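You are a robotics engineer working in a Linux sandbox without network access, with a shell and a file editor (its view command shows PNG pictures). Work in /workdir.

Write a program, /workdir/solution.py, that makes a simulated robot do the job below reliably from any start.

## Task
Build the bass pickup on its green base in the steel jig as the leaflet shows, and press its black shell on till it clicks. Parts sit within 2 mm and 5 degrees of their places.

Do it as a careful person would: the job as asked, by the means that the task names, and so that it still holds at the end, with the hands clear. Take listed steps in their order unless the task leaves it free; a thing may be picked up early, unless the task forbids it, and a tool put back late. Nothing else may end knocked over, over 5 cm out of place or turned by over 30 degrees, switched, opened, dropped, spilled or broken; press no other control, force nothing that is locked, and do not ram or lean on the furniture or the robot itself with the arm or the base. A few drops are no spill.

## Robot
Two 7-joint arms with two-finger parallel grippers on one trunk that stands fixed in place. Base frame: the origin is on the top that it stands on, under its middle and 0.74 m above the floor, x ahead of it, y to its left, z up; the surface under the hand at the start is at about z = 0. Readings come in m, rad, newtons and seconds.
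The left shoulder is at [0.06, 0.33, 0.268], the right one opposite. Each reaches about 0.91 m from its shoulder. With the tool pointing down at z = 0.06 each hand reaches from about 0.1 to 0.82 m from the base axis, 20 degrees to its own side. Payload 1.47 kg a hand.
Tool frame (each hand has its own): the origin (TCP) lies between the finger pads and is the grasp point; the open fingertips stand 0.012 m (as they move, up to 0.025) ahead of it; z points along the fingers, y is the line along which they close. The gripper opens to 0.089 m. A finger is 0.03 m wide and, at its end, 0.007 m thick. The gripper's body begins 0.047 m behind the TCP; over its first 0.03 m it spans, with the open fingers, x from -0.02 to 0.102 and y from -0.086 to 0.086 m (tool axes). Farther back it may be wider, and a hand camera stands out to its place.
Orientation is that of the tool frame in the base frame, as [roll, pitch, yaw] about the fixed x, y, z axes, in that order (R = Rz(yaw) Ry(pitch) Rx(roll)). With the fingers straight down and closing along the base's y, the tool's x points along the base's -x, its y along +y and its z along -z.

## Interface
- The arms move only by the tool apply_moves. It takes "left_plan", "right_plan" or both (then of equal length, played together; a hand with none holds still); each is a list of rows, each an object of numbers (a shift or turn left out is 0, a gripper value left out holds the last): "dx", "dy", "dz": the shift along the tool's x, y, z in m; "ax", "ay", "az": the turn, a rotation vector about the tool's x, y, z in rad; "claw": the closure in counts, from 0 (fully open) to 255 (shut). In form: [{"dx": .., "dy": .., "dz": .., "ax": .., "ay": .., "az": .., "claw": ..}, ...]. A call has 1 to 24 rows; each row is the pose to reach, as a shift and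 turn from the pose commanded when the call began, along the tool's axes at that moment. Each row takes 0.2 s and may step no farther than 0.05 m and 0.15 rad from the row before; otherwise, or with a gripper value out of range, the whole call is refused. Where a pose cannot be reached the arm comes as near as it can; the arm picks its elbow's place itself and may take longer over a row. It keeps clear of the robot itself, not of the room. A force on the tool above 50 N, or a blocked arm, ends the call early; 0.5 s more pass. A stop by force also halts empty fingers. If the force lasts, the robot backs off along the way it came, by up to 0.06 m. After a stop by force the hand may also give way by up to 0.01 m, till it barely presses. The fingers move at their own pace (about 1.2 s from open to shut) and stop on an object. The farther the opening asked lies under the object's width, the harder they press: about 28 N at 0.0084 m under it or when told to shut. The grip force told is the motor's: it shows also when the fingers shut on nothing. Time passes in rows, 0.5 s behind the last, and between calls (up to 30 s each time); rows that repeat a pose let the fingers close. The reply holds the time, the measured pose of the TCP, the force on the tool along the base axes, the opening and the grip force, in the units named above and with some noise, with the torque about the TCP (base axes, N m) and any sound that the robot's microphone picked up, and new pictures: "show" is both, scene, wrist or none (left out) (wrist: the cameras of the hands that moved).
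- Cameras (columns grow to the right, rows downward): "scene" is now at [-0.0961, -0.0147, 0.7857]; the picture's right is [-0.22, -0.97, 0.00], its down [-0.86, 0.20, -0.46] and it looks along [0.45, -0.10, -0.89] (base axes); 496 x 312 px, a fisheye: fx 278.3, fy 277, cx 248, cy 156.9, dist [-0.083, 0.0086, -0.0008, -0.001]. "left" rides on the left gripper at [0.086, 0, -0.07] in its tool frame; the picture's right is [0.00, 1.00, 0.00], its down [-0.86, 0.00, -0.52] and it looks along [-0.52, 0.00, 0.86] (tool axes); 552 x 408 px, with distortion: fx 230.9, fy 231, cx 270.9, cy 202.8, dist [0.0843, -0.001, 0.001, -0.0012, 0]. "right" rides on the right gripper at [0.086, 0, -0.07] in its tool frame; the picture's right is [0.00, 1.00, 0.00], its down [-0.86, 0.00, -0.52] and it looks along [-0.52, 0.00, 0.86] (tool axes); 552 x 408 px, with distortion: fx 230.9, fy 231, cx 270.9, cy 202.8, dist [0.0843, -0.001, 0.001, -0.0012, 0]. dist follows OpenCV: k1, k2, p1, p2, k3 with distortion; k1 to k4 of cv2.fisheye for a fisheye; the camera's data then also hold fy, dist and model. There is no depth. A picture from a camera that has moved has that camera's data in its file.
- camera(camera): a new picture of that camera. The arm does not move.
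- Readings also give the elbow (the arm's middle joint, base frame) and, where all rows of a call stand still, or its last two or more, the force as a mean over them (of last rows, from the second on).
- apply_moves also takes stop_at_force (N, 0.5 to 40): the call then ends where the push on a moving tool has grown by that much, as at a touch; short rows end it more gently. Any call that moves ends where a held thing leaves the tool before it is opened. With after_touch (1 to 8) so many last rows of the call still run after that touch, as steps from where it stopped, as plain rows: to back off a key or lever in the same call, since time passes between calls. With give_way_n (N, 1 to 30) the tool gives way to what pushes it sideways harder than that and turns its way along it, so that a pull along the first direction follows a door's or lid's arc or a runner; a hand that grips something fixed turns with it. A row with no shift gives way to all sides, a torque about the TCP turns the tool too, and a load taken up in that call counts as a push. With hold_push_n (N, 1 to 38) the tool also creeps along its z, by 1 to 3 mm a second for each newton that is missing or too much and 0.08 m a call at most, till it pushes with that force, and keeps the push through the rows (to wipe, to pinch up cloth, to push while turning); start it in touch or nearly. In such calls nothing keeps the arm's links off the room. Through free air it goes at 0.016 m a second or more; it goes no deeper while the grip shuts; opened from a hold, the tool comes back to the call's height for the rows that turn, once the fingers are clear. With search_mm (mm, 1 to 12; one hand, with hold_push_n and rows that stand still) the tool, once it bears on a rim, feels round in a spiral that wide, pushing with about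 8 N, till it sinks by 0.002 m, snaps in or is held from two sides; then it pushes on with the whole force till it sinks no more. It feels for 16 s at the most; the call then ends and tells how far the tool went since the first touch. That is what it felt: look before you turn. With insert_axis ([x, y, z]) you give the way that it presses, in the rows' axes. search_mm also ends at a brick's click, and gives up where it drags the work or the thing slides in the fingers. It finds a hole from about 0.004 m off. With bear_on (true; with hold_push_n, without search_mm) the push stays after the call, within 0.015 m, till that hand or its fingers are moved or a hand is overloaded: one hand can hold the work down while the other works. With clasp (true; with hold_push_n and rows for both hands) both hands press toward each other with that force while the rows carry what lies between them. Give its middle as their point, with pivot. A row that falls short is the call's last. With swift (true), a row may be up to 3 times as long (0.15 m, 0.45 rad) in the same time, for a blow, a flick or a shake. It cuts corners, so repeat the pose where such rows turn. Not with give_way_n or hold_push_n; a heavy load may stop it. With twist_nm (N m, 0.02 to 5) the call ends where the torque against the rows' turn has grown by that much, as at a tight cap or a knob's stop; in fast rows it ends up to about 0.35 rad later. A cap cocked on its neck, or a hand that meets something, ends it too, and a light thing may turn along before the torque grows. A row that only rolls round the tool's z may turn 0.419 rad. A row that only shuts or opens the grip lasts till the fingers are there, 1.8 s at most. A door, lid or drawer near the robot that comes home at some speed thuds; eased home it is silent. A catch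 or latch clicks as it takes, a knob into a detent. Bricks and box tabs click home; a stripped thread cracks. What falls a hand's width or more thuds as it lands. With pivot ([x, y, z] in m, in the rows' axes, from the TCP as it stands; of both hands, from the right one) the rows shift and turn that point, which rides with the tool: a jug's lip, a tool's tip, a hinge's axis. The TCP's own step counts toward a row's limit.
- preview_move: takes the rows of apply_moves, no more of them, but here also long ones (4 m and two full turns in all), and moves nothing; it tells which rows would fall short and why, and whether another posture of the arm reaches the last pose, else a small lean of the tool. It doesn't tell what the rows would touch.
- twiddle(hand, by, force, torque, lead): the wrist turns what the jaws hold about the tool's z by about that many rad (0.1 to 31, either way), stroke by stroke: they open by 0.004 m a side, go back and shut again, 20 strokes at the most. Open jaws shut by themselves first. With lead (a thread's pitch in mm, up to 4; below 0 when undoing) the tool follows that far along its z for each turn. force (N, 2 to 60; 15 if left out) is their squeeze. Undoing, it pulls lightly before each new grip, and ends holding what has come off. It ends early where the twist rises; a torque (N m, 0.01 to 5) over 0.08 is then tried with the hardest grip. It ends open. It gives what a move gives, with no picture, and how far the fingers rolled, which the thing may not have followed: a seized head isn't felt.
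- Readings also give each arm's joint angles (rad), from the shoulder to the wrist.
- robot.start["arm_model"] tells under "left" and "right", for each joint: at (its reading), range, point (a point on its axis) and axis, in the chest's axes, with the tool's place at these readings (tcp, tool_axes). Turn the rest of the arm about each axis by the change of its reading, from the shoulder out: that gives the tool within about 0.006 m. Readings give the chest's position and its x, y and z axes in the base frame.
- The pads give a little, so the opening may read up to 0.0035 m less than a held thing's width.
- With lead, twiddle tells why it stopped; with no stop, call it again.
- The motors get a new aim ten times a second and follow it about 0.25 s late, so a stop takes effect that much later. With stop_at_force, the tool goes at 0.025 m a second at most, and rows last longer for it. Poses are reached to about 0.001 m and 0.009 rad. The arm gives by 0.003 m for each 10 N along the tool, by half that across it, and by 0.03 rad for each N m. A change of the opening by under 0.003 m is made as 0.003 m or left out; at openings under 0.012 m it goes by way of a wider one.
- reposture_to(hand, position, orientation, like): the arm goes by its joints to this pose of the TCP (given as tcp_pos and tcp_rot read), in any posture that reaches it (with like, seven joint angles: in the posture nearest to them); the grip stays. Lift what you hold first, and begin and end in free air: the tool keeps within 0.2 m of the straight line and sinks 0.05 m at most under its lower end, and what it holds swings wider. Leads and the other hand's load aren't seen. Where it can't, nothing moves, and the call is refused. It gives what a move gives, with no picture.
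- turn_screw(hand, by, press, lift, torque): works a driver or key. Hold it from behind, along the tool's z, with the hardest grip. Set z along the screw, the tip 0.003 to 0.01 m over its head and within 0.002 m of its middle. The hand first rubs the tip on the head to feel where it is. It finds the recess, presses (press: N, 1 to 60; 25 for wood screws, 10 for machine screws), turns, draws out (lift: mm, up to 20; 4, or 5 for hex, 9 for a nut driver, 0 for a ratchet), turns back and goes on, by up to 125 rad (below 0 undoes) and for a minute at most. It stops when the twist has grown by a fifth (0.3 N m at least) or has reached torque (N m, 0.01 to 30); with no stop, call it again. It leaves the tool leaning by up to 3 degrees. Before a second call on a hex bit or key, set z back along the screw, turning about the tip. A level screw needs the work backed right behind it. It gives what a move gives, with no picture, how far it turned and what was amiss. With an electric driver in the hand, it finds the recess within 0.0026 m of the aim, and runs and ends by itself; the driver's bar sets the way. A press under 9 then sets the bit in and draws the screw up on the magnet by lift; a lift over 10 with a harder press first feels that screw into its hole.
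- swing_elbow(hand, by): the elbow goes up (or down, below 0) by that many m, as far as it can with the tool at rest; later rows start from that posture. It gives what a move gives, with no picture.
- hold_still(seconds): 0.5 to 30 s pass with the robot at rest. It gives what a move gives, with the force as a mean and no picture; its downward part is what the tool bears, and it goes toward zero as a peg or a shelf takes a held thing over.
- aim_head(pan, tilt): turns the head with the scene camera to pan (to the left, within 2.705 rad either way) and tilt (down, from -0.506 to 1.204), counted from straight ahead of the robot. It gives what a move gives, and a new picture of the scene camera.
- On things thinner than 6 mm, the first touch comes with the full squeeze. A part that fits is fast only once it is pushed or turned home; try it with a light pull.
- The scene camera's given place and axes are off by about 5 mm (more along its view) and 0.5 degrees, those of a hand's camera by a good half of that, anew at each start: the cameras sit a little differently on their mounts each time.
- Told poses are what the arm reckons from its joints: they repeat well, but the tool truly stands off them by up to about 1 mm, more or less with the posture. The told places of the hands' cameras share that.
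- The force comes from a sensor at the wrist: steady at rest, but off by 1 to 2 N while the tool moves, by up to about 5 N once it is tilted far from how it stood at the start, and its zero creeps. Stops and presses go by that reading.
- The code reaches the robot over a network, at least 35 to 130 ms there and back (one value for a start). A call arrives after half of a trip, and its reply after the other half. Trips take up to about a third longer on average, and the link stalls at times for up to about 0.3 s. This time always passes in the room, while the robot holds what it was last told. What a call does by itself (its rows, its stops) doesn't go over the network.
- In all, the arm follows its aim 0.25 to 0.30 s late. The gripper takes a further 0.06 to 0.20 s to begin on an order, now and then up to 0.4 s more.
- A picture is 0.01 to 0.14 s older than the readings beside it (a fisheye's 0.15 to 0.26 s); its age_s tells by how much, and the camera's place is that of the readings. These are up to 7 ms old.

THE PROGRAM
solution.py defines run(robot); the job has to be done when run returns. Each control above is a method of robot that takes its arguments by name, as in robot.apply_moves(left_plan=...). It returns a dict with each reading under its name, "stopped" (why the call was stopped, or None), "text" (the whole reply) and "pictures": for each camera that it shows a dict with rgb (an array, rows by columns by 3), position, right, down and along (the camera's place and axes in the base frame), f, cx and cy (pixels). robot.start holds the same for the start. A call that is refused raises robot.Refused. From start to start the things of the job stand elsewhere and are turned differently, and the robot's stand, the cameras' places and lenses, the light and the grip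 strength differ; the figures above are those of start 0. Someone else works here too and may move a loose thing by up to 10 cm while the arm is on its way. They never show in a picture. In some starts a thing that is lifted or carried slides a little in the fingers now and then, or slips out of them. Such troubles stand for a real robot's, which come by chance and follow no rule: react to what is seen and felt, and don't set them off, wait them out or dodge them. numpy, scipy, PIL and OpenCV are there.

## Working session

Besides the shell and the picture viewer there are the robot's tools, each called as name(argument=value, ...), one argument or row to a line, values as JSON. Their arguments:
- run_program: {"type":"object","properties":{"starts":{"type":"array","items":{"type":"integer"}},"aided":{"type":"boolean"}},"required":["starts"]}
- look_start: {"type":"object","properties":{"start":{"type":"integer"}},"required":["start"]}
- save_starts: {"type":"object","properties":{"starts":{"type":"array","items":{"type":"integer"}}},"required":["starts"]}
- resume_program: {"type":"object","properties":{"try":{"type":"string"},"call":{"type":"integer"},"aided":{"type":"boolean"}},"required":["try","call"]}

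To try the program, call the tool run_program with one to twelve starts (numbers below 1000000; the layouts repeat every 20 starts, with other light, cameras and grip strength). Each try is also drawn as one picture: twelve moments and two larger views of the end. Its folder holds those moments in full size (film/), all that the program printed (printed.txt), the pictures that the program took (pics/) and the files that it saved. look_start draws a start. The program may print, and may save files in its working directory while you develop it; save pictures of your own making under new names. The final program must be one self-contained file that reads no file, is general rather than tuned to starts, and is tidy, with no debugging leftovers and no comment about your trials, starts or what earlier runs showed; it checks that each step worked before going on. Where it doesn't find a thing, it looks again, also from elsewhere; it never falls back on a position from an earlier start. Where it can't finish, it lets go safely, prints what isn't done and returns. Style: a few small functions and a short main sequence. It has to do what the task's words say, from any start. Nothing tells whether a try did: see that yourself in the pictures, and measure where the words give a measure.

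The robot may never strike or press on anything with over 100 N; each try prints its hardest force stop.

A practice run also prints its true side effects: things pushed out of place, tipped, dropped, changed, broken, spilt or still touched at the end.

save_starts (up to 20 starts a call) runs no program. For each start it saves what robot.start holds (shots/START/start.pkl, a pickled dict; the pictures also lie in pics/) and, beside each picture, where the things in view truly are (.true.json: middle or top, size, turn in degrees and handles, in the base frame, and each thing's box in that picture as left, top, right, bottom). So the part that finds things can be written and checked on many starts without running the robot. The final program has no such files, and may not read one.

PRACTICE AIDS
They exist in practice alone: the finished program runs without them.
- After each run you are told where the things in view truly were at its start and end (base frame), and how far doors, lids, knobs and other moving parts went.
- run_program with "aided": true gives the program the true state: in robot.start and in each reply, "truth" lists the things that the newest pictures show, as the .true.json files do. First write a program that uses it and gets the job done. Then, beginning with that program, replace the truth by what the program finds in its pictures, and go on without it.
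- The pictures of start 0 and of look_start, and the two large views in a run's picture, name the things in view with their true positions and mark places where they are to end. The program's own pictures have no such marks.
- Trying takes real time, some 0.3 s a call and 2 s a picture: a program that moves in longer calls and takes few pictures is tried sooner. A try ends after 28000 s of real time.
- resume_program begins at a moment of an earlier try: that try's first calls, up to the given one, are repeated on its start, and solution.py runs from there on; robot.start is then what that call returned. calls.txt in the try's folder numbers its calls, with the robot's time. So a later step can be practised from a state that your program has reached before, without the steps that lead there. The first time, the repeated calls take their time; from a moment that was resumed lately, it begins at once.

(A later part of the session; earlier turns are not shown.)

```bash
cd /workdir && cat src/30_view.py src/35_chart.py src/40_parts.py
```

```text
# ---------------------------------------------------------------- pictures

LIGHT, GREEN, WARM, GLOW = range(4)
FAINT = np.array([0.06, 0.025, 0.025, 0.035], np.float32)  # changes of these tones that barely make an edge
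PLAIN = np.array([0.08, 0.08, 0.045, 0.06])  # and those that make a plain one
CAMERA = frame([0.086, 0, -0.07], axes=turn([0, -0.5435, 0]) @ turn(np.pi / 2 * UP))


class View:
    """A picture and its camera; mount is the correction to the camera's told pose."""

    def __init__(self, picture, mount=np.zeros(6), opening=None):
        self.rgb, self.lens = picture["rgb"], picture
        self.told = frame(picture["position"], axes=np.transpose([picture[k] for k in ("right", "down", "along")]))
        self.camera = stepped(self.told, mount)
        red, green, blue = np.moveaxis(cv2.GaussianBlur(self.rgb.astype(np.float32), (0, 0), 0.7), -1, 0)
        total = red + green + blue + 30
        light, warm = np.log(total), 3 * (red - blue) / total
        self.tones = np.dstack([light, 3 * (2 * green - red - blue) / total, warm, warm + 0.2 * light])
        for side in () if opening is None else (-1, 1):
            corners = [[x, side * (opening / 2 + y), tip_reach(opening) - z] for y, z in FINGER for x in (-.015, .015)]
            self.hide(carry(self.told @ np.linalg.inv(CAMERA), corners))

    def hide(self, corners):
        """Leave out the part of the picture that a body with these corners covers."""
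        mask = np.zeros(self.rgb.shape[:2], np.uint8)
        cv2.fillConvexPoly(mask, cv2.convexHull(self.project(corners).round().astype(np.int32)), 1)
        self.tones[mask > 0] = np.nan

    def pixels(self, points):
        """Where points, given in the camera's axes, fall in the picture; far outside if unseen."""
        x, y, z = np.moveaxis(points, -1, 0)
        k = self.lens["dist"]
        if self.lens["model"] == "fisheye":
            radius = np.hypot(x, y) + 1e-9
            angle = np.arctan2(radius, z)
            scale = angle * np.polyval([*k[3::-1], 1], angle ** 2) / radius
            u, v = x * scale, y * scale
        else:
            x, y = x / np.maximum(z, 1e-3), y / np.maximum(z, 1e-3)
            r2 = np.minimum(x * x + y * y, 4)
            scale = np.polyval([k[4], k[1], k[0], 1], r2)
            u = x * scale + 2 * k[2] * x * y + k[3] * (r2 + 2 * x * x)
            v = y * scale + 2 * k[3] * x * y + k[2] * (r2 + 2 * y * y)
        return np.stack([self.lens["f"] * u + self.lens["cx"], self.lens["fy"] * v + self.lens["cy"]], -1)

    def project(self, points):
        return self.pixels(carry(np.linalg.inv(self.camera), points))

    def sample(self, pixels):
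        """The tones at these pixels; not a number where the picture doesn't tell."""
        pixels = np.clip(np.nan_to_num(pixels, nan=-9), -9, 9999).astype(np.float32)
        return cv2.remap(self.tones, pixels[..., 0], pixels[..., 1], cv2.INTER_CUBIC, borderValue=[np.nan] * 4)

    def shows_steel(self, point):
        """Whether the picture is neither dark nor strongly coloured at this point."""
        light, green, warm, _ = self.sample(self.project([[point]]))[0, 0] - np.nanmedian(self.tones[::8, ::8], (0, 1))
        return light > -0.85 and abs(green) < 0.25 and warm < 0.1


class Outline:
    """Points on a thing's edges, given in mm. Across each edge, outward, a tone rises (sign 1) or
    falls (-1). An edge lies at one height where it is turned from the eye, at another where it faces it."""

    def __init__(self):
        self.rows = np.zeros((0, 13))

    def add(self, points, along, across, heights, tone, sign, radius=0):
        columns = [(points, 2), (heights, 2), (radius, 1), (along, 3), (across, 3), (tone, 1), (sign, 1)]
        rows = np.hstack([np.broadcast_to(value, (len(points), width)) for value, width in columns])
        self.rows = np.r_[self.rows, rows * ([MM] * 5 + [1] * 8)]
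        return self

    def box(self, centre, half, *looks, sides=range(4), pitch=3):
        for side in sides:
            across, along = turn(side * np.pi / 2 * UP).T[:2]
            length = half[1 - side % 2] - 1.5
            spots = np.linspace(-length, length, int(2 * length / pitch) + 2)
            self.add(centre + across[:2] * half + np.outer(spots, along[:2]), along, across, *looks)
        return self

    def ring(self, centre, radius, *looks, count=24, arc=(0, 2 * np.pi)):
        angles = np.interp(np.arange(count) + 0.5, [0, count], arc)
        outward = np.c_[np.cos(angles), np.sin(angles), 0 * angles]
        return self.add(centre + radius * outward[:, :2], np.cross(UP, outward), outward, *looks)

    def rod(self, a, b, radius, tone, sign, count=8):
        spots = np.linspace(a, b, count)
        for side in (radius, -radius):
            self.add(spots[:, :2], unit(spots[1] - spots[0]), 0, spots[:, 2:], tone, sign, side)
        return self

    def join(self, other, place=(0, 0, 0)):
        self.rows = np.r_[self.rows, other.rows + np.r_[place, place[2], np.zeros(9)]]
        return self

    def seen_from(self, eye):
        """The edges' points, and the ways along and across them."""
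        radius, along, across = self.rows[:, 4:5], self.rows[:, 5:8], self.rows[:, 8:11]
        toward = eye - np.nan_to_num(self.rows[:, :3])
        facing = np.sum(toward * across, 1) > 0
        points = np.c_[self.rows[:, :2], np.where(facing, self.rows[:, 3], self.rows[:, 2])]
        side = unit(np.cross(along, toward))
        return points + radius * side, along, across + np.sign(radius) * side


def find_edges(view, outline, pose, reach):
    """For an outline at a pose in the camera's axes: its points, where their edges are seen within
    reach pixels, the picture's direction across each, and how far each can be trusted."""
    points, along, across = outline.seen_from(np.linalg.inv(pose)[:3, 3])
    at, ahead, beside = (view.pixels(carry(pose, points + 0.2 * MM * way)) for way in (0, along, across))
    normal = (ahead - at) @ [[0, 1], [-1, 0]]
    normal = unit(normal) * np.sign(np.sum(normal * (beside - at), 1, keepdims=True))
    offsets = np.arange(-reach - 1, reach + 1.01, 0.25)
    index, tone, sign = np.arange(len(at)), outline.rows[:, 11].astype(int), outline.rows[:, 12:]
    profile = view.sample(at[:, None] + offsets[:, None] * normal[:, None])[index, :, tone]
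    seen = ~np.isnan(profile).any(1)
    slope = (sign * (profile[:, 6:] - profile[:, :-6]))[seen]
    peak = 1 + np.argmax(slope[:, 1:-1] * np.exp(-0.5 * (offsets[4:-4] / reach) ** 2), 1)
    near = np.take_along_axis(slope, np.clip(peak[:, None] + np.arange(-3, 4), 0, slope.shape[1] - 1), 1)
    curve, tilt, strength = np.linalg.pinv(np.vander(np.arange(-3, 4) * 0.25, 3)) @ near.T
    nudge = -tilt / (2 * np.minimum(curve, -1e-9))
    edges = at[seen] + (offsets[peak + 3] + np.clip(nudge, -1, 1))[:, None] * normal[seen]
    return points[seen], edges, normal[seen], np.clip(strength / PLAIN[tone[seen]] - 0.3, 0, 1) * (np.abs(nudge) < 0.8)


def fit(outline, views, pose, spread, mount_spread=np.zeros(6), reaches=(5, 3, 2, 1.5)):
    """Move an outline from a pose, by about spread, till it lies on its edges in all views.
    Gives the new pose, the share of its edges met there, and the shift of the camera that helps."""
    spread, numbers = np.r_[spread, mount_spread], np.zeros(12)

    def poses(trial):
        step = trial * spread
        return [np.linalg.inv(stepped(view.camera, step[6:])) @ stepped(pose, step[:6]) for view in views]

    def misses(trial):
        return np.concatenate([np.sum((view.pixels(carry(at, points)) - edges) * normal, 1)
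                               for view, at, (points, edges, normal, _) in zip(views, poses(trial), found)])

    for reach in reaches:
        found = [find_edges(view, outline, at, reach) for view, at in zip(views, poses(numbers))]
        trust = np.concatenate([edges[3] for edges in found])
        miss, change = misses(numbers), np.zeros(12)
        rates = np.transpose([misses(numbers + 0.01 * way) - miss for way in np.eye(12)]) / 0.01
        for scale in reach * np.array([1, 0.6, 0.4, 0.3, 0.25]):
            weight = trust / (1 + ((miss + rates @ change) / scale) ** 2) ** 2
            change = -np.linalg.solve(rates.T * weight @ rates + np.eye(12), rates.T @ (weight * miss) + numbers)
        numbers = numbers + change
    met = trust @ (np.abs(miss + rates @ change) < 0.8) / max(len(trust), len(outline.rows) / 4)
    return stepped(pose, numbers[:6] * spread[:6]), met, numbers[6:] * spread[6:]


class Chart:
    """Several views laid over one grid on the table, to search it for outlines."""

    WAYS = 16

    def __init__(self, views, low, high, cell=1.5 * MM):
        self.views, self.low, self.cell = views, np.array(low), cell
        self.grid = np.stack(np.meshgrid(*(np.arange(a, b, cell) for a, b in zip(low, high)), indexing="ij"), -1)

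    def slopes(self, view, z, tone):
        """How a tone changes from cell to cell at height z, and how well the view shows each cell."""
        pixels = view.project(np.dstack([self.grid, np.full(self.grid.shape[:2], z)])).astype(np.float32)
        (ux, vx), (uy, vy) = (np.moveaxis(change, -1, 0) for change in np.gradient(pixels, axis=(0, 1)))
        slopes = np.array(np.gradient(cv2.GaussianBlur(view.sample(pixels)[..., tone], (3, 3), 0.6))) / FAINT[tone]
        strength = np.hypot(*slopes)
        weight = np.where(np.isnan(strength), 0, np.minimum(np.abs(ux * vy - uy * vx), 3) ** 2)
        return np.nan_to_num(slopes / np.sqrt(strength ** 2 + 1)), weight

    def edges(self, tone, far, near):
        """For each of the ways across the table: how clearly the views show the tone rising along it."""
        total, weights = np.zeros((2, self.WAYS, *self.grid.shape[:2]), np.float32)
        ways = turn(np.outer(np.arange(self.WAYS), 2 * np.pi / self.WAYS * UP))[:, :2, 0].astype(np.float32)
        for view, z in itertools.product(self.views, {far, near} - {None}):
            slopes, weight = self.slopes(view, z, tone)
            toward = (view.camera[:2, 3] - self.grid).astype(np.float32)
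            for way, across in enumerate(ways):
                share = weight if far == near else weight * ((toward @ across > 0) == (z == near))
                rise = across[0] * slopes[0] + across[1] * slopes[1]
                total[way] += rise * np.abs(rise) * share
                weights[way] += share
        return total / (weights + 0.1)

    def scores(self, outline, z, yaw, edges):
        """For each cell: how well the outline fits with its origin there."""
        rows, axes = outline.rows[outline.rows[:, 4] == 0], turn(yaw * UP)[:2, :2]
        shifts = np.round(rows[:, :2] @ axes.T / self.cell).astype(int)
        ways = np.round((np.arctan2(rows[:, 9], rows[:, 8]) + yaw) / (2 * np.pi) * self.WAYS).astype(int) % self.WAYS
        total = np.zeros(self.grid.shape[:2], np.float32)
        for row, shift, way in zip(rows, shifts, ways):
            far, near = (None if np.isnan(height) else round(z + height, 4) for height in row[2:4])
            to, of = (tuple(slice(max(0, s), max(0, n + min(0, s))) for s, n in zip(step, total.shape)) for step in (-shift, shift))
            (np.add if row[12] > 0 else np.subtract)(total[to], edges(int(row[11]), far, near)[way][of], out=total[to])
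        return total / len(rows)

    def search(self, outline, z, yaws):
        """The places where the outline fits better than nearby, the best first: score and pose."""
        best, turned = np.zeros((2, *self.grid.shape[:2]), np.float32)
        edges = functools.cache(self.edges)
        for yaw in yaws:
            scores = self.scores(outline, z, yaw, edges)
            turned[scores > best] = yaw
            best = np.maximum(best, scores)
        peaks = (best == cv2.dilate(best, np.ones((7, 7)))) & (best > 0.1)
        order = np.argsort(-best[peaks])[:40]
        return [(score, frame([*place, z], yaw)) for score, place, yaw in zip(best[peaks][order], self.grid[peaks][order], turned[peaks][order])]


# ---------------------------------------------------------------- the parts

NONE = np.nan


def base_outline(bare=True):
    base = Outline().box((0, 0), (46.7, 26.15), 14.1, GREEN, -1, pitch=2.5)
    if bare:
        for y, half in ((-12.05, (34.1, 5.4)), (0, (29.1, 6.3)), (12.05, (34.1, 5.4))):
            base.box((0, y), half, (16.9, NONE), LIGHT, 1, pitch=6)
    return base


def pins_outline(*sides):
    pins = Outline()
    for x, y in itertools.product((-38.5, 38.5), sides):
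        pins.rod((x, y, 21), (x, y, 29), 1.36, WARM, -1)
    return pins


def jig_outline(fine=True):
    jig = Outline().box((0, 0), (74.4, 44.3), (11.8, NONE), WARM, 1, pitch=5).join(base_outline(bare=fine))
    return jig.join(pins_outline(-12, 12)) if fine else jig


def leaflet_outline():
    """The leaning card's lower edge and the black drawings of its lower row, by side and height."""
    leaflet = Outline().box((1, 0), (1, 210), 2, WARM, 1, sides=[2], pitch=16)
    shell = np.array([(40, 62), (33, 83), (13, 92), (-48, 70), (-46, 57), (-24, 38)])
    for corners in (shell + (52, 2), shell - (50, 0), np.array([(-110, 37), (-110, 83), (-202, 83), (-202, 37)])):
        for a, b in zip(corners, np.roll(corners, -1, 0)):
            side, height = np.linspace(a, b, 3 + int(np.hypot(*(b - a)) / 8))[1:-1].T
            along = unit(np.array([1.4 * (b - a)[1], (b - a)[0], 0]))
            leaflet.add(np.c_[0.51 * height, side], along, np.cross(UP, along), height[:, None].round(-1), LIGHT, 1)
    return leaflet


def bar_outline(length, width, heights, tone):
    bar = Outline().box((0, 0), (length / 2, width / 2), heights, tone, 1, sides=[1, 3], pitch=2.5)
    return bar.box((0, 0), (length / 2, width / 2), heights, tone, 1, sides=[0, 2], pitch=0.6)


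def coil_outline():
    coil = Outline()
    for x in (-28.5, -9.5, 9.5, 28.5):
        coil.ring((x, 0), 4.86, 12, LIGHT, 1)
    for x in (-38.5, 38.5):
        coil.ring((x, 0), 1.67, 12, LIGHT, 1, count=10)
    return coil


def pole_outline():
    return Outline().ring((0, 0), 4.6, 16.5, WARM, 1)


def lying_pole_outline():
    """Only the strip along its top stands out, as its sides mirror the table."""
    pole = Outline().box((0, 0), (8.25, 3), 6.4, WARM, 1, sides=[1, 3], pitch=1.5)
    return pole.box((0, 0), (8.25, 3), 8.8, WARM, 1, sides=[0, 2], pitch=0.7)


def shell_outline():
    return Outline().box((0, 0), (46, 26), (22, 0), LIGHT, 1)


class Kind:
    """A sort of thing: its size and corner radius in mm, how it looks where it lies and how well that must fit,
    how deep the fingers take it, how it looks over the base, and what stands on it (middle and size of each box)."""

    def __init__(self, name, size, corner, outline=None, least=1, depth=0, over_base=None, raised=()):
        self.name, self.outline, self.least, self.over_base = name, outline, least, over_base or outline
        self.size, self.corner, self.depth = np.array(size) * MM, corner * MM, depth * MM
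        self.boxes = np.array([(0, 0, *size), *raised]) * MM
        self.small = max(size) < 20
        along = np.linspace(-.46, .46, 4 if self.small else 12)
        self.inside = np.array(list(itertools.product(along, (-.36, 0, .36), (-.36, .36)))) * self.size


JIG = Kind("jig", (149, 89, 12), 0, jig_outline(), 0.3,
           raised=[(0, 0, 101, 61, 14.5), (0, 0, 88, 44, 16.5), *((x, y, 6, 6, 34) for x in (-38.5, 38.5) for y in (-12, 12))])
BOARD = Kind("board", (90, 170, 6.5), 0, Outline().box((0, 0), (45, 85), (7, 0), WARM, -1, pitch=6), 0.6,
             raised=[(-18, 0, 10, 162, 14), (18, 0, 10, 162, 14)])
STAND = Kind("stand", (140, 72, 11), 0, Outline().box((0, 0), (70, 36), (11, 0), GREEN, 1, pitch=6), 0.6)
TRAY = Kind("tray", (220, 95, 28), 0, Outline().box((0, 0), (105, 42.5), (28, 0), GREEN, 1, pitch=6), 0.55)
OBSTACLE = Kind("obstacle", (30, 30, 15), 0)
KEEPER = Kind("keeper bar", (66, 9, 7), 0, bar_outline(66, 9, 7, WARM), 0.6, 4, bar_outline(66, 9, (7, 0), GREEN))
FERRITE = Kind("ferrite bar", (56, 11, 7), 0, bar_outline(56, 11, (7, 0), GLOW), 0.6, 3, bar_outline(56, 11, (7, 0), GREEN))
COIL = Kind("coil", (87, 23, 12), 11.5, coil_outline(), 0.55, 6)
POLE = Kind("pole piece", (9.5, 9.5, 16.5), 4.75, pole_outline(), 0.45, 7)
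LYING_POLE = Kind("lying pole piece", (16.5, 9.5, 9.5), 0, lying_pole_outline(), 0.45, 11)
SHELL = Kind("shell", (92, 52, 22), 0, shell_outline(), 0.6, 13)
FALLEN = {POLE: LYING_POLE,
          KEEPER: Kind("keeper bar on its edge", (66, 7, 9), 0, bar_outline(66, 7, 9, WARM), 0.5, 10),
          FERRITE: Kind("ferrite bar on its edge", (56, 7, 11), 0, bar_outline(56, 7, (11, 0), GLOW), 0.5, 12)}
UPRIGHT = {fallen: kind for kind, fallen in FALLEN.items()}


class Thing:
    """A thing in the room; its pose is that of the middle of its foot."""

    def __init__(self, kind, pose, score=1.0):
        self.kind, self.pose, self.score = kind, pose, score

    def distance(self, points, level=False):
        """How far points lie outside the thing, or with level, outside its footprint."""
        boxes, corner = self.kind.boxes[:1 if level else None], self.kind.corner
        middles = np.c_[boxes[:, :2], boxes[:, 4] / 2]
        beyond = np.abs(carry(np.linalg.inv(self.pose), points)[..., None, :] - middles) - boxes[:, 2:] / 2
        beside = box_gap(beyond[..., :2] + corner) - corner
        return (beside if level else np.maximum(beside, beyond[..., 2])).min(-1)

    def middle(self):
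        return carry(self.pose, UP * self.kind.size[2] / 2)

    def top(self):
        return carry(self.pose, UP * self.kind.size[2])

    def corners(self, margin=0.0):
        signs = np.array(list(itertools.product((-1, 1), repeat=3)))
        return carry(self.pose, signs * (self.kind.size / 2 + margin) + UP * self.kind.size[2] / 2)

    def matches(self, other):
        return other.kind is self.kind and np.linalg.norm((other.pose - self.pose)[:2, 3]) < 0.012

    def overlaps(self, other):
        spine = np.outer(np.linspace(-1, 1, 9), [max(self.kind.size[0] - self.kind.size[1], 0) / 2, 0, 0])
        return other.distance(carry(self.pose, spine), level=True).min() < 4 * MM
```

```bash
cd /workdir && cat src/50_bench.py src/60_grip.py
```

```text
# ---------------------------------------------------------------- finding things

HALF_TURN = np.arange(60) * np.pi / 60
PLATE_TOP = 11.65 * MM
USUAL_LEVELS = ((SHELL, 0), (COIL, 0), (KEEPER, 14 * MM), (FERRITE, 14 * MM), (POLE, 0), (LYING_POLE, 0))


def find_jig_and_leaflet(robot):
    for pan, tilt in ((0, 1.1), (0.3, 1.0), (-0.3, 1.0), (0, 0.9), (0.6, 1.15), (-0.6, 1.15)):
        chart = Chart([View(robot.aim_head(pan=pan, tilt=tilt)["pictures"]["scene"])], (0.05, -0.5), (0.75, 0.5), 3 * MM)
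        jigs = chart.search(JIG.outline, 0, HALF_TURN - np.pi)
        leaflets = chart.search(leaflet_outline(), 0, np.radians(np.arange(-20, 21)))
        note("scene", [hits[0][0] for hits in (jigs, leaflets) if hits])
        if jigs and leaflets and jigs[0][0] > JIG.least and leaflets[0][0] > 0.4:
            return jigs[0][1], leaflets[0][1]
    raise DeadEnd("the jig and its leaflet were not found")


class Bench:
    """Both hands, and what is known of the things on the table."""

    def __init__(self, robot):
        self.robot = robot
        self.hands = right, left = Hand(robot, "right"), Hand(robot, "left")
        right.other, left.other = left, right
        self.fixed, self.things, self.tries = [], [], []
        self.jig = self.room = self.low = self.high = self.last_loss = None

    def get_bearings(self):
        jig, leaflet = find_jig_and_leaflet(self.robot)
        self.lay_out(jig, leaflet)
        views = self.calibrate(self.hands[0])
        self.lay_out(self.hands[0].jig, shifted(leaflet, (self.hands[0].jig - jig)[:3, 3] * [1, 1, 0]))
        views += self.sweep(self.hands[0]) + self.calibrate(self.hands[1]) + self.sweep(self.hands[1])
        self.things = self.census(Chart(views, self.low, self.high))
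        note("stock", [(t.kind.name[:4], t.pose, t.score) for t in self.things])

    def lay_out(self, jig, leaflet):
        x, y = jig[:2, 3]
        self.jig, self.last_loss, self.fixed = jig, jig[:3, 3], [Thing(JIG, jig)]
        self.room = Room((x + 0.42, y - 0.57), [leaflet, frame([x + 0.18, y + 0.58, 0])])
        self.low, self.high = np.array([-0.07, y - 0.52]), np.array([x + 0.4, y + 0.5])
        for hand in self.hands:
            hand.room = self.room

    def park(self, hand):
        spot = downward([0.42, -0.36, 0.36], 1.2) if hand.side == "right" else downward([0.2, 0.6, 0.3], -0.5)
        if np.linalg.norm((hand.pose - spot)[:3, 3]) > 0.01:
            hand.travel(spot)

    def overlook(self, hand, turned=0.0, back=0.0):
        """A picture of the jig from close above."""
        yaw = heading(self.jig) + (hand.sense + 1) * np.pi / 2 + turned
        hand.travel(downward(carry(frame(self.jig[:3, 3], yaw), [-back, 0, 0.08]), yaw))
        hand.grip(FULL_OPENING)
        return hand.look()

    def calibrate(self, hand):
        """Learn from all round the jig where it stands for this hand and how the camera sits."""
        def refine(outline, reaches):
            spreads = [.005, .005, .0001, .002, .002, .05], [.003] * 3 + [.006] * 3
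            hand.jig, met, change = fit(outline, corrected(), hand.jig, *spreads, reaches)
            hand.mount = hand.mount + change
            return met

        def corrected():
            return [View(view.lens, hand.mount, FULL_OPENING) for view in views]

        self.park(hand.other)
        views = []
        for quarters, back in ((2, 0.04), (1, 0.01), (0, 0.04), (0, 0)):
            with contextlib.suppress(Trouble):
                views.append(self.overlook(hand, -hand.sense * quarters * np.pi / 2, back))
        chart = Chart(views, self.jig[:2, 3] - 0.12, self.jig[:2, 3] + 0.12)
        for _, guess in chart.search(JIG.outline, 0, heading(self.jig) + np.radians([-3, 0, 3]))[:4]:
            hand.jig, hand.mount = guess, np.zeros(6)
            refine(jig_outline(fine=False), (30, 20, 14, 9, 6))
            if refine(JIG.outline, (6, 4, 2, 1.5)) > 0.55:
                height = hand.touch(carry(hand.jig, [-0.061 * hand.sense, 0, PLATE_TOP]), heading(hand.jig) + np.pi / 2)
                note("  plate", height * 1000, hand.force)
                hand.rise()
                hand.jig = shifted(hand.jig, (height if abs(height) < 2 * MM else 0) * UP)
                met = refine(JIG.outline, (4, 2, 1.5, 1.5))
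                note("jig", hand.side, len(views), hand.jig, met, hand.mount * 1000)
                return corrected()
        raise DeadEnd(f"the {hand.side} hand's camera did not find the jig")

    def sweep(self, hand):
        """Pictures of this hand's side of the table."""
        x, y = self.jig[:2, 3]
        spots = [(0.16, 0.1), (0.18, 0.29), (x + 0.16, 0.29), (x + 0.15, 0.08)]
        return [view for along, out in spots for view in hand.peer((along, y - hand.sense * out), 0.22, lean=0.35)]

    def census(self, chart, levels=()):
        """The loose things on a chart, at their usual levels and at these; a board, stand or tray is kept as fixed."""
        for kind in (BOARD, STAND, TRAY):
            for score, pose in chart.search(kind.outline, 0, HALF_TURN)[:1]:
                if score > max([kind.least] + [thing.score for thing in self.fixed if thing.kind is kind]):
                    self.fixed = [thing for thing in self.fixed if thing.kind is not kind] + [Thing(kind, pose, score)]
        hits = [Thing(kind, pose, score) for kind, z in dict.fromkeys([*USUAL_LEVELS, *levels])
                for score, pose in chart.search(kind.outline, z, [0] if kind is POLE else HALF_TURN) if score > kind.least]
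        found = []
        for thing in sorted(filter(self.may_lie, hits), key=lambda hit: (hit.kind.small, -self.merit(hit))):
            if not any(map(thing.overlaps, found)):
                if not thing.kind.small or any(view.shows_steel(thing.top()) for view in chart.views):
                    found.append(thing)
        return found

    def merit(self, thing):
        """Of several things seen in one place, the one with the most merit is believed."""
        known = not thing.kind.small and any(map(thing.matches, self.things))
        return thing.score + 0.1 * known - 0.1 * (thing.kind is POLE) - 0.3 * min(self.strain_of(thing), 0.6)

    def may_lie(self, thing):
        """Whether a loose part may have its foot there: on the table, the board or the stand."""
        spot = thing.pose[:3, 3]
        under = [other for other in self.fixed if other.distance(spot, level=True) < MM]
        levels = [height for other in under for height in other.kind.boxes[:, 4]] or [0]
        known = any(other.kind is BOARD for other in self.fixed)
        return (self.on_table(spot) and all(other.kind not in (JIG, TRAY) for other in under)
                and (np.abs(spot[2] - np.array(levels)).min() < 7.5 * MM or not known))

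    def on_table(self, spot):
        feet = [np.linalg.norm((spot - hand.chain.shoulder)[:2]) for hand in self.hands]
        return self.room.distance(spot) > 0.005 and min(feet) > 0.08 and spot[1] < self.jig[1, 3] + 0.44

    def revise(self, views, spot, radius, levels):
        """Put what the views show round a spot in place of what was thought to lie there."""
        found = self.census(Chart(views, spot[:2] - radius - 0.05, spot[:2] + radius + 0.05), levels)
        found = [new for new in found if np.linalg.norm((new.pose[:3, 3] - spot)[:2]) < radius
                 and not (new.kind.small and any(new.overlaps(old) for old in self.things if not old.kind.small))]
        self.things = found + [old for old in self.things if not any(new.overlaps(old) for new in found)]
        return found

    def look_round(self, hand, spot, kinds):
        """Look for things round a spot, and for those of these kinds wherever they may have fallen.
        A keeper bar on its edge passes for one that lies flat."""
        hand.rise()
        levels = [(kind, z) for kind in kinds for z in (0, 7 * MM) if kind is not FALLEN[KEEPER]]
        found = self.revise(hand.peer(spot, 0.2, lean=0.35), spot, 0.14, levels)
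        note("round", [(t.kind.name[:4], t.pose, t.score) for t in found])

    def tour(self, kinds):
        """Look all over the table, from the last loss outward, and then again from other places."""
        for shift in (0, 0.085):
            x, y = np.meshgrid(*(np.arange(low + 0.06 + shift, high, 0.17) for low, high in zip(self.low, self.high)))
            spots = filter(self.on_table, np.c_[x.ravel(), y.ravel(), 0 * x.ravel()])
            for spot in sorted(spots, key=lambda spot: np.linalg.norm(spot - self.last_loss)):
                hand = self.hands[int(spot[1] > 0)]
                self.park(hand.other)
                yield self.look_round(hand, spot, kinds)

    def candidates(self, kinds):
        """Things of these kinds, the plainest first and each twice at most; when none is left, more are sought."""
        offered = []
        for _ in itertools.chain([None], self.tour(kinds)):
            while things := [thing for thing in self.things if thing.kind in kinds and sum(map(thing.matches, offered)) < 2]:
                offered.append(max(things, key=lambda thing: thing.score - 0.2 * len(self.tried_on(thing))))
                yield offered[-1]

    def tried_on(self, thing):
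        """The hands and grips that have been tried on a thing where it lies now."""
        return [(hand, grip) for other, hand, grip in self.tries if thing.matches(other)]

    def others(self, thing):
        return [other for other in self.fixed + self.things if other is not thing]

    def forget(self, thing):
        self.things = [other for other in self.things if other is not thing]

    def strain(self, kind, middles, axes):
        """For each of these places of a part: how far it is from resting on the table and the fixed things, from 0 up."""
        points = kind.inside @ axes.mT + middles[:, None]
        solids = [thing for thing in self.fixed if thing.distance(middles, level=True).min() < 0.05]
        gaps = np.min([thing.distance(points) for thing in solids] + [points[..., 2]], 0)
        afloat = gaps.reshape(len(middles), 2, -1).min(2).max(1) - 0.14 * kind.size[2] - MM
        return 1.5 * np.clip(-gaps / (2 * MM), 0, 1).mean(1) + 40 * np.maximum(afloat, 0)

    def strain_of(self, thing):
        return self.strain(thing.kind, thing.middle()[None], thing.pose[None, :3, :3])[0]

    def free_spots(self, near):
        """Spots on the table with room round them, the near ones first."""
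        x, y = np.meshgrid(np.arange(0.16, 0.5, 0.025), self.jig[1, 3] + np.arange(-0.35, 0.3, 0.025))
        spots = np.c_[x.ravel(), y.ravel(), 0 * x.ravel()]
        gaps = [thing.distance(spots, level=True) for thing in self.fixed + self.things]
        gaps += [np.linalg.norm((spots - hand.chain.shoulder)[:, :2], axis=1) - 0.14 for hand in self.hands]
        room = np.minimum(np.min(gaps + [self.room.distance(spots) - 0.04], 0), 0.09)
        return spots[np.argsort(0.1 * np.linalg.norm(spots - near, axis=1) - room)]


# ---------------------------------------------------------------- picking up

PLAY = 0.012
STEEP = 1.2  # leaning this far, the hand can take a lying pole piece so as to set it on its end


class Grip(collections.namedtuple("Grip", "turned offset lean shallow")):
    """A way to hold a thing: turned from its length, offset from its middle, leaning, and by a share less deep."""

    def width(self, kind):
        return kind.size[1] if kind is POLE else np.abs([np.sin(self.turned), np.cos(self.turned)]) @ kind.size[:2]

    def opening(self, kind):
        return self.width(kind) + PLAY * (1 - self.shallow)

    def pose(self, thing):
        kind, tool = thing.kind, downward([0, 0, 0], heading(thing.pose) + self.turned, self.lean)
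        contact = [-0.008 * np.sign(self.lean), 0, tip_reach(self.width(kind))]
        top = carry(thing.pose, turn(self.turned * UP) @ [self.offset, 0, kind.size[2]])
        depth = kind.depth * (1 - self.shallow) - 0.007 * abs(np.sin(self.lean))
        return shifted(tool, top - depth * UP - carry(tool, contact))


def grips(kind):
    """The ways to hold a thing of this kind, and what each costs."""
    along, across = [(0, 0), (np.pi, 0)], [(np.pi / 2, 9), (-np.pi / 2, 9)]
    short = [(0, 0, 0), (.005, 0, .5), (-.005, 0, .5), (.009, 0, 1), (-.009, 0, 1), (.014, 0, 3), (-.014, 0, 3),
             (0, -.3, 3), (0, .3, 3), (0, .6, 5)]
    long = [(share * kind.size[0], lean, 5 * abs(share) + 8 * abs(lean))
            for share in (0, .12, -.12, .24, -.24, .35, -.35) for lean in (0, -.25, .25, .5, .7)]
    if kind is POLE:
        ways = [([(turned, 0) for turned in np.arange(0, 2 * np.pi, np.pi / 12)], short)]
    elif kind is LYING_POLE:
        ways = [(along + across + [(turned + askew, 8) for turned, _ in along for askew in (-0.5, 0.5)], short)]
    else:
        ways = [(along, long), (across * bool(kind.size[0] + PLAY < FULL_OPENING), [(0, 0, 0), (.005, .3, 1), (.005, .6, 2)])]
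    if kind in UPRIGHT:
        yield from ((Grip(turned, 0, STEEP, 0), -12) for turned, _ in (along if kind.small else across))
    for turns, holds in ways:
        for (turned, a), (offset, lean, b), (shallow, c) in itertools.product(turns, holds, ((0, 0), (.3, 5), (.5, 9))):
            yield Grip(turned, offset, lean, shallow), a + b + c


def ranked_grips(bench, hands, thing):
    """Hands and grips for a thing, first those that keep well clear of all else and have not been tried on it."""
    others = [other for other in bench.others(thing) if other.distance(thing.middle(), level=True) < 0.15]
    tried, queue = bench.tried_on(thing), []
    for grip, cost in grips(thing.kind):
        points = carry(grip.pose(thing), np.r_[finger_points(grip.opening(thing.kind)), BODY])
        gap = min([1] + [other.distance(points).min() for other in others])
        for hand in hands if gap > -1.5 * MM else ():
            again = sum(1 + 2 * (grip.turned == old.turned) + (grip == old) * (20 if grip.lean == STEEP else 2)
                        for user, old in tried if user is hand)
            queue.append((cost + again + 400 * max(0.008 - gap, 0) + 4000 * max(MM - gap, 0) + 0.3, len(queue), False, hand, grip))
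    heapq.heapify(queue)
    while queue:
        cost, number, weighed, hand, grip = heapq.heappop(queue)
        if weighed:
            yield hand, grip
            continue
        pose = grip.pose(thing)
        for effort in hand.options(shifted(pose, CLEAR * UP), grip.opening(thing.kind), pose)[1][:1]:
            reach = np.linalg.norm(pose[:2, 3] - hand.chain.shoulder[:2])
            heapq.heappush(queue, (cost - 0.3 + effort + 3 * abs(reach - 0.35), number, True, hand, grip))


def held(hand, thing, grip):
    """The thing in the tool's frame, squared up between the pads; the opening tells which way up it is."""
    local = Thing(thing.kind, np.linalg.inv(hand.pose) @ thing.pose)
    kind, up, across = thing.kind, unit(local.pose[:3, 2] * [1, 0, 1]), np.array([0, -1, 0])
    by_ends = hand.opening > kind.size[1] + 5 * MM
    if grip.lean == STEEP:
        kind, up = UPRIGHT[kind], np.cross(up, across)
    elif not by_ends:
        kind = min(kind, FALLEN.get(kind, UPRIGHT.get(kind, kind)), key=lambda form: abs(form.size[1] - hand.opening))
    axes = np.c_[np.cross(across, up), across, up] @ turn(by_ends * np.pi / 2 * UP)
    return Thing(kind, frame(local.middle() * [1, 0, 1] - up * kind.size[2] / 2, axes=axes))
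```

```bash
cd /workdir && cat src/65_pick.py src/68_watch.py src/70_build.py; cat runs/031_start59/log.txt | cut -c1-250 | head -40
```

```text
def close_in(bench, kinds):
    """Go to a thing of these kinds and see it from above; gives the hand, the thing and the view."""
    for thing in bench.candidates(kinds):
        spot = thing.pose[:3, 3]
        for hand, grip in itertools.islice(ranked_grips(bench, bench.hands, thing), 1):
            bench.park(hand.other)
            views = (hand.peer(spot, 0.15, [heading(thing.pose) + grip.turned])
                     or hand.peer(spot, 0.15) or hand.peer(spot, 0.22, lean=0.35))
            for new in filter(thing.matches, bench.revise(views, spot, 0.06, [(thing.kind, spot[2])])):
                return hand, new, views
            print(f"the {thing.kind.name} is no longer at {spot.round(3)}")
            bench.forget(thing)
            bench.look_round(hand, spot, kinds)
    raise DeadEnd(f"no {kinds[0].name} was found within reach")


def hover(bench, hand, thing):
    """Bring the open fingers close over a thing; gives the grip that they are set for."""
    for _, grip in itertools.islice(ranked_grips(bench, [hand], thing), 6):
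        note("pick", thing.kind.name, hand.side, thing.pose, thing.score, np.degrees(grip.turned), grip.shallow, grip.offset * 1000, grip.lean)
        bench.tries.append((copy.copy(thing), hand, grip))
        pose = grip.pose(thing)
        hand.rise()
        hand.grip(grip.opening(thing.kind))
        with contextlib.suppress(Trouble):
            hand.travel(shifted(pose, CLEAR * UP), pose)
            if hand.reaches(pose):
                hand.move(shifted(pose, 0.022 * UP), pace=0.005, stop_at_force=4)
                return grip
    raise Trouble(f"the {hand.side} hand cannot get at the {thing.kind.name}")


def locate(bench, thing, views):
    """Fit a thing to the views, lying flat or else, if others bear it, higher, lower or tilted; tells if it is there."""
    def trial(pose, spread):
        pose, met, _ = fit(kind.outline, views, pose, np.array(spread))
        met = min(met, fit(kind.outline, views[-1:], pose, np.array(spread) / 4, reaches=(2,))[1])
        return met - bench.strain_of(Thing(kind, pose)), met, pose

    kind, turning = thing.kind, .0001 if thing.kind is POLE else .05
    trials = [trial(thing.pose, [.003, .003, .00005 if kind in (FERRITE, LYING_POLE) else .001, .002, .002, turning])]
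    if (trials[0][0] < 0.5 or len(bench.tried_on(thing)) > 1) and any(map(thing.overlaps, bench.others(thing))):
        sight = views[0].camera[:3, 3] - thing.middle()
        rolls, pitches = (0, -.25, .25)[:1 + 2 * (kind in (COIL, SHELL))], (0, -.15, .15, -.33, .33)[:1 if kind.small else 5]
        for rise, roll, pitch in itertools.product(np.arange(-12, 13, 4) * MM, rolls, pitches):
            start = stepped(shifted(thing.pose, rise * sight / sight[2]), np.r_[0, 0, 0, roll, pitch, 0])
            if Thing(kind, start).corners()[:, 2].min() > -4 * MM:
                score, met, pose = trial(start, [.003, .003, .002, .1 * (len(rolls) > 1), .1 * (len(pitches) > 1), turning])
                trials.append((score - 0.08, met, pose))
    _, met, thing.pose = max(trials, key=lambda result: result[0])
    note("  fit", thing.pose, met, len(trials), true=(kind, thing.pose))
    return met > 0.15 or kind is LYING_POLE


def aim_at(bench, hand, thing, views):
    """Hover over a thing that the views show and find just how it lies; gives the grip."""
    for _ in range(2):
        grip, guess = hover(bench, hand, thing), thing.pose
        if not locate(bench, thing, views + [hand.look()]):
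            raise Trouble(f"the {thing.kind.name} is no longer under the hand")
        if abs(thing.pose[2, 3] - guess[2, 3]) < 3 * MM and abs(tilt(thing.pose) - tilt(guess)) < 0.1:
            break
    return grip


def take(hand, thing, grip, deeper=0.0):
    """Lower the fingers round a thing, shut them and lift it."""
    pose = grip.pose(thing)
    hand.move(shifted(pose, 0.018 * UP))
    touched = hand.move(shifted(pose, -deeper * UP), pace=0.004, stop_at_force=4)
    hand.look()
    note("  down", (hand.pose - pose)[:3, 3] * 1000, hand.force, bool(hand.reply["stopped"]))
    if (hand.pose - pose)[2, 3] > deeper + min(thing.kind.depth * (1 - grip.shallow) - MM, 5 * MM):
        raise Trouble(f"the fingers met something beside the {thing.kind.name}")
    if touched:
        hand.move(shifted(hand.aim, 0.3 * MM * UP))
    hand.grip(0)
    if hand.opening < 5 * MM:
        raise Trouble(f"the fingers missed the {thing.kind.name}")
    hand.load = held(hand, thing, grip)
    hand.rise()


def resting_place(bench, hand):
    """The load as it would lie on a free part of the table, fit to be taken up again, and the tool's pose for that."""
    points = np.r_[finger_points(hand.opening + PLAY), BODY]
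    yaws = heading(hand.pose @ hand.load.pose) + np.radians([0, 45, -45, 90, -90, 135, -135, 180])
    for spot, yaw in itertools.product(bench.free_spots(hand.pose[:3, 3])[:80:4], yaws):
        rest = Thing(hand.load.kind, frame(spot, yaw))
        pose = rest.pose @ np.linalg.inv(hand.load.pose)
        costs = hand.options(shifted(pose, CLEAR * UP), hand.opening, pose)[1]
        gap = min(other.distance(np.r_[carry(pose, points), rest.corners()]).min() for other in bench.others(rest))
        if len(costs) and costs[0] < 3 and gap > 0.01 and not bench.tried_on(rest):
            for _, grip in itertools.islice(ranked_grips(bench, [hand], rest), 1):
                if grip.lean == STEEP * (rest.kind in UPRIGHT):
                    return rest, pose
    raise Trouble(f"there is no room to put the {hand.load.kind.name} down")


def put_down(bench, hand):
    """Set the held thing on a free part of the table."""
    for _ in range(4):
        hand.rise()
        rest, pose = resting_place(bench, hand)
        with contextlib.suppress(Trouble):
            hand.travel(shifted(pose, (CLEAR + 0.01) * UP), pose)
            hand.move(shifted(pose, -8 * MM * UP), pace=3 * MM, stop_at_force=3)
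            note("  put", rest.pose, (hand.pose - pose)[:3, 3] * 1000, hand.force, hand.opening * 1000)
            if carry(hand.pose, hand.extremes())[:, 2].min() < 13 * MM:
                hand.release(PLAY)
                bench.last_loss = rest.pose[:3, 3]
                return bench.things.append(rest)
        bench.fixed.append(Thing(OBSTACLE, rest.pose))
    raise Trouble(f"the {hand.load.kind.name} could not be put down")


def pick(bench, kinds):
    """Take up a thing of the first of these kinds, setting it straight first if need be; gives the hand that holds it."""
    for _ in range(5):
        hand, thing, views = close_in(bench, kinds)
        bench.forget(thing)
        bench.last_loss = thing.pose[:3, 3]
        deeper = 3 * MM * min(len(bench.tried_on(thing)), 3) * (thing.pose[2, 3] > 3 * MM)
        grip = aim_at(bench, hand, thing, views)
        take(hand, thing, grip, deeper)
        square = tilt(thing.pose) < 0.06 and abs(grip.lean) < 0.35 and abs(hand.opening - kinds[0].size[1]) < 1.2 * MM
        if square and not deeper and hand.load.kind is kinds[0]:
            return hand
        put_down(bench, hand)
    raise Trouble(f"the {kinds[0].name} does not come to lie straight")


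def drag(hand, stray):
    """Slide a part on the jig lengthwise outward, under the fingertips."""
    along = stray.pose[:3, 0]
    outward = along * [1, 1, 0] * np.sign(along @ ((stray.middle() - hand.jig[:3, 3]) * [1, 1, 0] + 0.1 * UP))
    if abs(hand.touch(stray.top(), heading(stray.pose) % np.pi)) < 5 * MM:
        hand.move(shifted(hand.aim, 0.6 * stray.kind.size[0] * outward), pace=2 * MM, hold_push_n=4, stop_at_force=12)
        hand.aim = hand.pose
    hand.rise()


def clear_away(bench, stray):
    """Take a part that has fallen on the jig off it; shift it if the fingers cannot get hold of it."""
    hand, _ = next(ranked_grips(bench, bench.hands, stray), (None, None))
    if hand and len(bench.tried_on(stray)) % 3 < 2:
        bench.park(hand.other)
        take(hand, stray, hover(bench, hand, stray), deeper=2 * MM)
        put_down(bench, hand)
    else:
        bench.tries.append((stray, None, None))
        drag(bench.hands[0], stray)


# ---------------------------------------------------------------- watching the jig

STATIONS = ((0, 0.04), (-np.pi / 2, 0.01), (-np.pi, 0.04))  # the right hand's turn and its step back from the jig's middle
CHANGED = np.array([0.15, 0.06, 0.06, 1], np.float32)  # changes of the tones that tell of another thing


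def difference(before, now, jig):
    """A view like the later one whose only tone is how surely each pixel has changed, leaving out shadows on colour."""
    marks = carry(jig, list(itertools.product((-.058, .058), (-.02, .02), [PLATE_TOP])))
    warp = cv2.getPerspectiveTransform(*(view.project(marks + 0.008 * UP).astype(np.float32) for view in (before, now)))
    old = cv2.warpPerspective(before.tones, warp, now.rgb.shape[1::-1], borderValue=[np.nan] * 4)
    new, near = now.tones - np.nanmedian(now.tones - old, (0, 1)), np.ones((3, 3))
    rise, fall = np.clip([new - cv2.dilate(old, near), cv2.erode(old, near) - new], 0, 1)
    steel = np.nanmedian(before.sample(before.project(marks[None])), (0, 1))
    fall[..., LIGHT] *= np.abs(new - steel)[..., [GREEN, WARM]].sum(-1) < 0.09
    view = copy.copy(now)
    view.tones = cv2.GaussianBlur(np.clip((np.maximum(rise, fall) / CHANGED).max(-1) - 0.4, 0, 1), (0, 0), 1)
    return view


class Watch:
    """Tells what has come onto the jig since its pictures were last kept."""

    def __init__(self, bench):
        self.bench, self.hand = bench, bench.hands[0]
        self.kept, self.views, self.changes = {}, {}, []

    def look(self):
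        self.bench.park(self.hand.other)
        self.views = {}
        for station in STATIONS:
            with contextlib.suppress(Trouble):
                self.views[station] = self.bench.overlook(self.hand, *station)
        if not self.views:
            raise DeadEnd("the jig cannot be seen")
        self.changes = [difference(self.kept[at], view, self.hand.jig) for at, view in self.views.items() if at in self.kept]

    def keep(self):
        self.kept = self.views

    def changed(self, points):
        """For each view and each row of points: the share of them at which it has changed."""
        shares = np.array([view.sample(view.project(points)) for view in self.changes])
        return np.where(np.isnan(shares), 0.3, shares).mean(-1)

    def shows(self, thing):
        """How surely a thing's top has come to be where it is said to be."""
        top = np.array(list(itertools.product(np.linspace(-.3, .3, 9), np.linspace(-.3, .3, 5), [1]))) * thing.kind.size
        return self.changed(carry(thing.pose, top)[None]).mean()

    def rate(self, kind, trials):
        """How much of the change a part would explain at each of these places and turns, from 1 down.
        Of a standing pole piece only the top shows, as its side mirrors what is round it."""
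        middles, axes = trials[:, :3], Rotation.from_euler("xyz", trials[:, 3:]).as_matrix()
        sights = [unit(view.camera[:3, 3] - middles) for view in self.changes]
        faces, shown = kind.size.prod() / kind.size, kind.inside
        areas = np.array([np.abs(np.einsum("nab,na->nb", axes, sight)) @ faces for sight in sights]) / faces[2]
        if kind is POLE:
            areas, shown = 0.7, shown * [0.8, 0.9, 0] + UP * kind.size[2] / 2
        gain = areas * (self.changed(shown @ axes.mT + middles[:, None]) - 0.3)
        return gain.mean(0) - self.bench.strain(kind, middles, axes)

    def explain(self, kind):
        """A part of this kind, lying anyhow on or by the jig, that best explains the change."""
        chance = np.random.default_rng(0)
        reach = JIG.size[1::-1] / 2 + kind.size[0] / 2
        ranges = np.array([*reach, .028, 0.8 * (kind in (COIL, SHELL)), {POLE: 0, LYING_POLE: 1.2}.get(kind, 0.6), np.pi])
        middle = np.r_[self.hand.jig[:2, 3], 0.03, 0, 0, 0]
        trials = middle + chance.uniform(-1, 1, (10000, 6)) * ranges
        for spread in np.geomspace(0.25, 0.015, 16):
            scores = self.rate(kind, trials)
            best = trials[np.argsort(-scores)[:80]]
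            steps = chance.normal(0, spread, (1000, 6)) * [.04, .04, .03, 1, 1.5, 2]
            trials = np.r_[best, np.clip(chance.choice(best, 1000) + steps, middle - ranges, middle + ranges)]
        pose = frame(best[0, :3], axes=Rotation.from_euler("xyz", best[0, 3:]).as_matrix())
        return Thing(kind, pose @ frame(-UP * kind.size[2] / 2), scores.max())

    def stray(self, kind):
        """A part of this kind that has fallen on the jig, if there is one."""
        for _ in range(3):
            stray = max(map(self.explain, (POLE, LYING_POLE) if kind is POLE else [kind]), key=lambda thing: thing.score)
            note("  stray", stray.kind.name, stray.pose, stray.score, true=(stray.kind, stray.pose))
            if stray.score < (0.2 if kind is POLE else 0.3):
                return None
            if stray.overlaps(self.bench.fixed[0]) and len(self.bench.tried_on(stray)) < 6:
                return stray
            for view in self.changes:
                view.hide(stray.corners(2 * MM))
        return None


# ---------------------------------------------------------------- building

class Step:
    """A part's place on the base, the height at which it meets its guide, and that of what is under the fingers; in mm."""

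    def __init__(self, kind, place, rim, floor):
        self.kind, self.place, self.rim, self.floor = kind, np.array(place) * MM, rim * MM, floor * MM


STEPS = [Step(KEEPER, (0, -12, 14.5), 17.5, 17.5), Step(KEEPER, (0, 12, 14.5), 17.5, 17.5),
         Step(FERRITE, (0, 0, 14.5), 17.5, 21.5),
         Step(COIL, (0, -12, 21.5), 34, 21.5), Step(COIL, (0, 12, 21.5), 34, 21.5),
         *(Step(POLE, (x, y, 21.5), 33.5, 33.5) for x in (-28.5, -9.5, 9.5, 28.5) for y in (-12, 12)),
         Step(SHELL, (0, 0, 14.5), 38, 14.5)]
SHELL_SPAN = 0.038  # at this opening the fingertips bear on the shell beside its holes


class Work:
    """The pickup so far, and how its base lies in the jig."""

    def __init__(self):
        self.done, self.play = [], np.eye(4)

    def left(self):
        return [step for step in STEPS if step not in self.done]

    def floor(self, step):
        """The height of what is under the fingers as they put a part in."""
        return step.floor + COIL.size[2] * (step.kind is COIL and self.done[-1].kind is COIL)

    def outline(self):
        outline = base_outline(bare=not self.done)
        for step in STEPS:
            if step.kind is COIL:
                outline.join(*(COIL.outline, step.place) if step in self.done else [pins_outline(step.place[1] / MM)])
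        return outline

    def measure(self, hand, views):
        base, met, _ = fit(self.outline(), views, hand.jig @ self.play, [.001, .001, .0001, .0001, .0001, .01], reaches=(4, 2, 1.5))
        note("  base", np.linalg.inv(hand.jig) @ base, met, true=(JIG, base))
        if met > 0.25:
            self.play = np.linalg.inv(hand.jig) @ base

    def seated(self, hand, step):
        """The step's part where it belongs, as this hand reckons and facing the way that it works."""
        return Thing(step.kind, hand.jig @ self.play @ frame(step.place, (hand.sense + 1) * np.pi / 2))


def measure_load(hand, view):
    load = hand.load
    pose, met, _ = fit(load.kind.over_base, [view], hand.pose @ load.pose, [.002, .0002, .001, .002, .03, .005])
    note("  load", np.linalg.inv(hand.pose @ load.pose) @ pose, met, true=(load.kind, hand.pose @ load.pose))
    if met > 0.35:
        load.pose = np.linalg.inv(hand.pose) @ pose


def insert(hand, work, step):
    """Carry the held part over its place, lower it in and let go."""
    def tool(height):
        return shifted(work.seated(hand, step).pose @ np.linalg.inv(hand.load.pose), (height - step.place[2]) * UP)

    def foot():
        return (np.linalg.inv(hand.jig) @ hand.pose @ hand.load.pose)[2, 3]

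    hand.travel(tool(CLEAR), tool(step.place[2]))
    view = hand.look()
    measure_load(hand, view)
    view.hide(Thing(step.kind, hand.pose @ hand.load.pose).corners(MM))
    work.measure(hand, [view])
    above = step.rim + 2.5 * MM
    hand.move(shifted(tool(above), (hand.aim - hand.pose)[:3, 3] / 2), pace=0.005, stop_at_force=4)
    for _ in range(4):
        hand.look()
        miss = (tool(above) - hand.pose)[:3, 3] * [1, 1, 0]
        note("  miss", miss * 1000, true=(step.kind, work.seated(hand, step).pose))
        if np.abs(miss).max() < 0.55 * MM:
            break
        hand.move(shifted(hand.aim, 0.8 * miss))
    tips = carry(np.linalg.inv(hand.load.pose), finger_points(hand.opening))[:, 2].min()
    lowest = max(step.place[2], work.floor(step) - tips)
    hand.move(shifted(hand.aim, (lowest - 3 * MM - foot()) * UP), pace=1.5 * MM, stop_at_force=4)
    note("  in", foot() * 1000, lowest * 1000, hand.force, bool(hand.reply["stopped"]))
    if foot() > lowest + 1.5 * MM:
        hand.move(hand.aim, rest=2, hold_push_n=8, search_mm=3, insert_axis=(-hand.aim[2, :3]).tolist())
        hand.aim = hand.pose
        note("  search", foot() * 1000, (hand.pose - tool(above))[:2, 3] * 1000, hand.force, (hand.reply["stopped"] or "")[:60])
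    if foot() > lowest + max(2.5 * MM, (step.rim - lowest) / 2):
        raise Trouble(f"the {step.kind.name} does not go in")
    hand.release(7 * MM)


def feel(hand, part, force=4):
    """How far above its place the top of a part is felt."""
    height = hand.touch(part.top(), heading(part.pose), SHELL_SPAN * (part.kind is SHELL), force)
    note("  touch", height * 1000, force, hand.clicked)
    return height


def accept(bench, watch, work, kind):
    """See and feel whether a new part of this kind is in a seat, and rub it in if it nearly is."""
    hand, leeway = watch.hand, 2.5 * MM if kind is SHELL else 0.8 * MM
    for size in (3, 5, 2, 7, 0):
        watch.look()
        step = max((step for step in work.left() if step.kind is kind), key=lambda step: watch.shows(work.seated(hand, step)))
        part = work.seated(hand, step)
        note("  shows", STEPS.index(step), watch.shows(part), true=(kind, part.pose))
        if watch.shows(part) < 0.5:
            return False
        height = feel(hand, part)
        if leeway < height < 4 * MM and size:
            hand.wiggle(size * MM)
        hand.rise()
        if -2 * MM < height <= leeway:
            work.done.append(step)
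            bench.fixed.append(part)
            work.measure(hand, list(watch.views.values()))
            watch.keep()
            return True
        if not leeway < height < 4 * MM:
            break
    return False


def let_go(bench):
    """Set down what the working hand still holds, on a free spot or else where it is, and lift the hand clear."""
    hand = min(bench.hands, key=lambda hand: hand.pose[2, 3])
    with contextlib.suppress(Trouble, Slip):
        if hand.load:
            put_down(bench, hand)
    with contextlib.suppress(Slip):
        if hand.load:
            hand.move(shifted(hand.aim, -hand.pose[2, 3] * UP), pace=0.005, stop_at_force=3)
    bench.last_loss = hand.pose[:3, 3] * [1, 1, 0]
    hand.release(PLAY)


def add_part(bench, watch, work):
    """Put the next part in; whatever goes wrong, see what became of it and go on from there."""
    step, stray = work.left()[0], None
    kinds = (step.kind, FALLEN[step.kind]) if step.kind in FALLEN else (step.kind,)
    note("STEP", STEPS.index(step), step.kind.name, state=(bench, work))
    for _ in range(20):
        try:
            if stray:
                clear_away(bench, stray)
            else:
                insert(pick(bench, kinds), work, step)
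        except (Trouble, Slip) as trouble:
            print(trouble)
            let_go(bench)
            note("  lost", look=bench, kind=step.kind)
        if accept(bench, watch, work, step.kind):
            return
        stray = watch.stray(step.kind)
        if not stray:
            hand = bench.hands[int(bench.last_loss[1] > 0)]
            bench.park(hand.other)
            bench.look_round(hand, bench.last_loss, kinds)
    raise DeadEnd(f"the {step.kind.name} could not be put in")


def press_shell(bench, work):
    """Press the shell down till it has clicked and stays down."""
    hand = bench.hands[0]
    shell = work.seated(hand, STEPS[-1])
    loose = feel(hand, shell)
    for force in (24, 30, 36):
        hand.rise()
        feel(hand, shell, force)
        hand.rise()
        height = feel(hand, shell)
        if height < (max(0.9 * MM, loose - 0.6 * MM) if hand.clicked or hand.other.clicked else 0.4 * MM):
            return hand.rise()
    raise DeadEnd("the shell did not click")


def run(robot):
    bench, work = Bench(robot), Work()
    watch = Watch(bench)
    try:
        bench.get_bearings()
        watch.look()
        watch.keep()
        while work.left():
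            add_part(bench, watch, work)
        press_shell(bench, work)
    except (DeadEnd, Trouble, Slip) as trouble:
        print(f"{trouble}; not done:", *(step.kind.name + "," for step in work.left()), "pressing the shell home")
        let_go(bench)
    for hand in bench.hands if bench.room else ():
        with contextlib.suppress(Trouble):
            bench.park(hand)


1 scene (0.48 0.62)
12 !! the right hand's camera did not find the jig; not done: keeper bar, keeper bar, ferrite bar, coil, coil, pole piece, pole piece, pole piece, pole piece, pole piece, pole piece, pole piece, pole piece, shell, pressing the shell home
```

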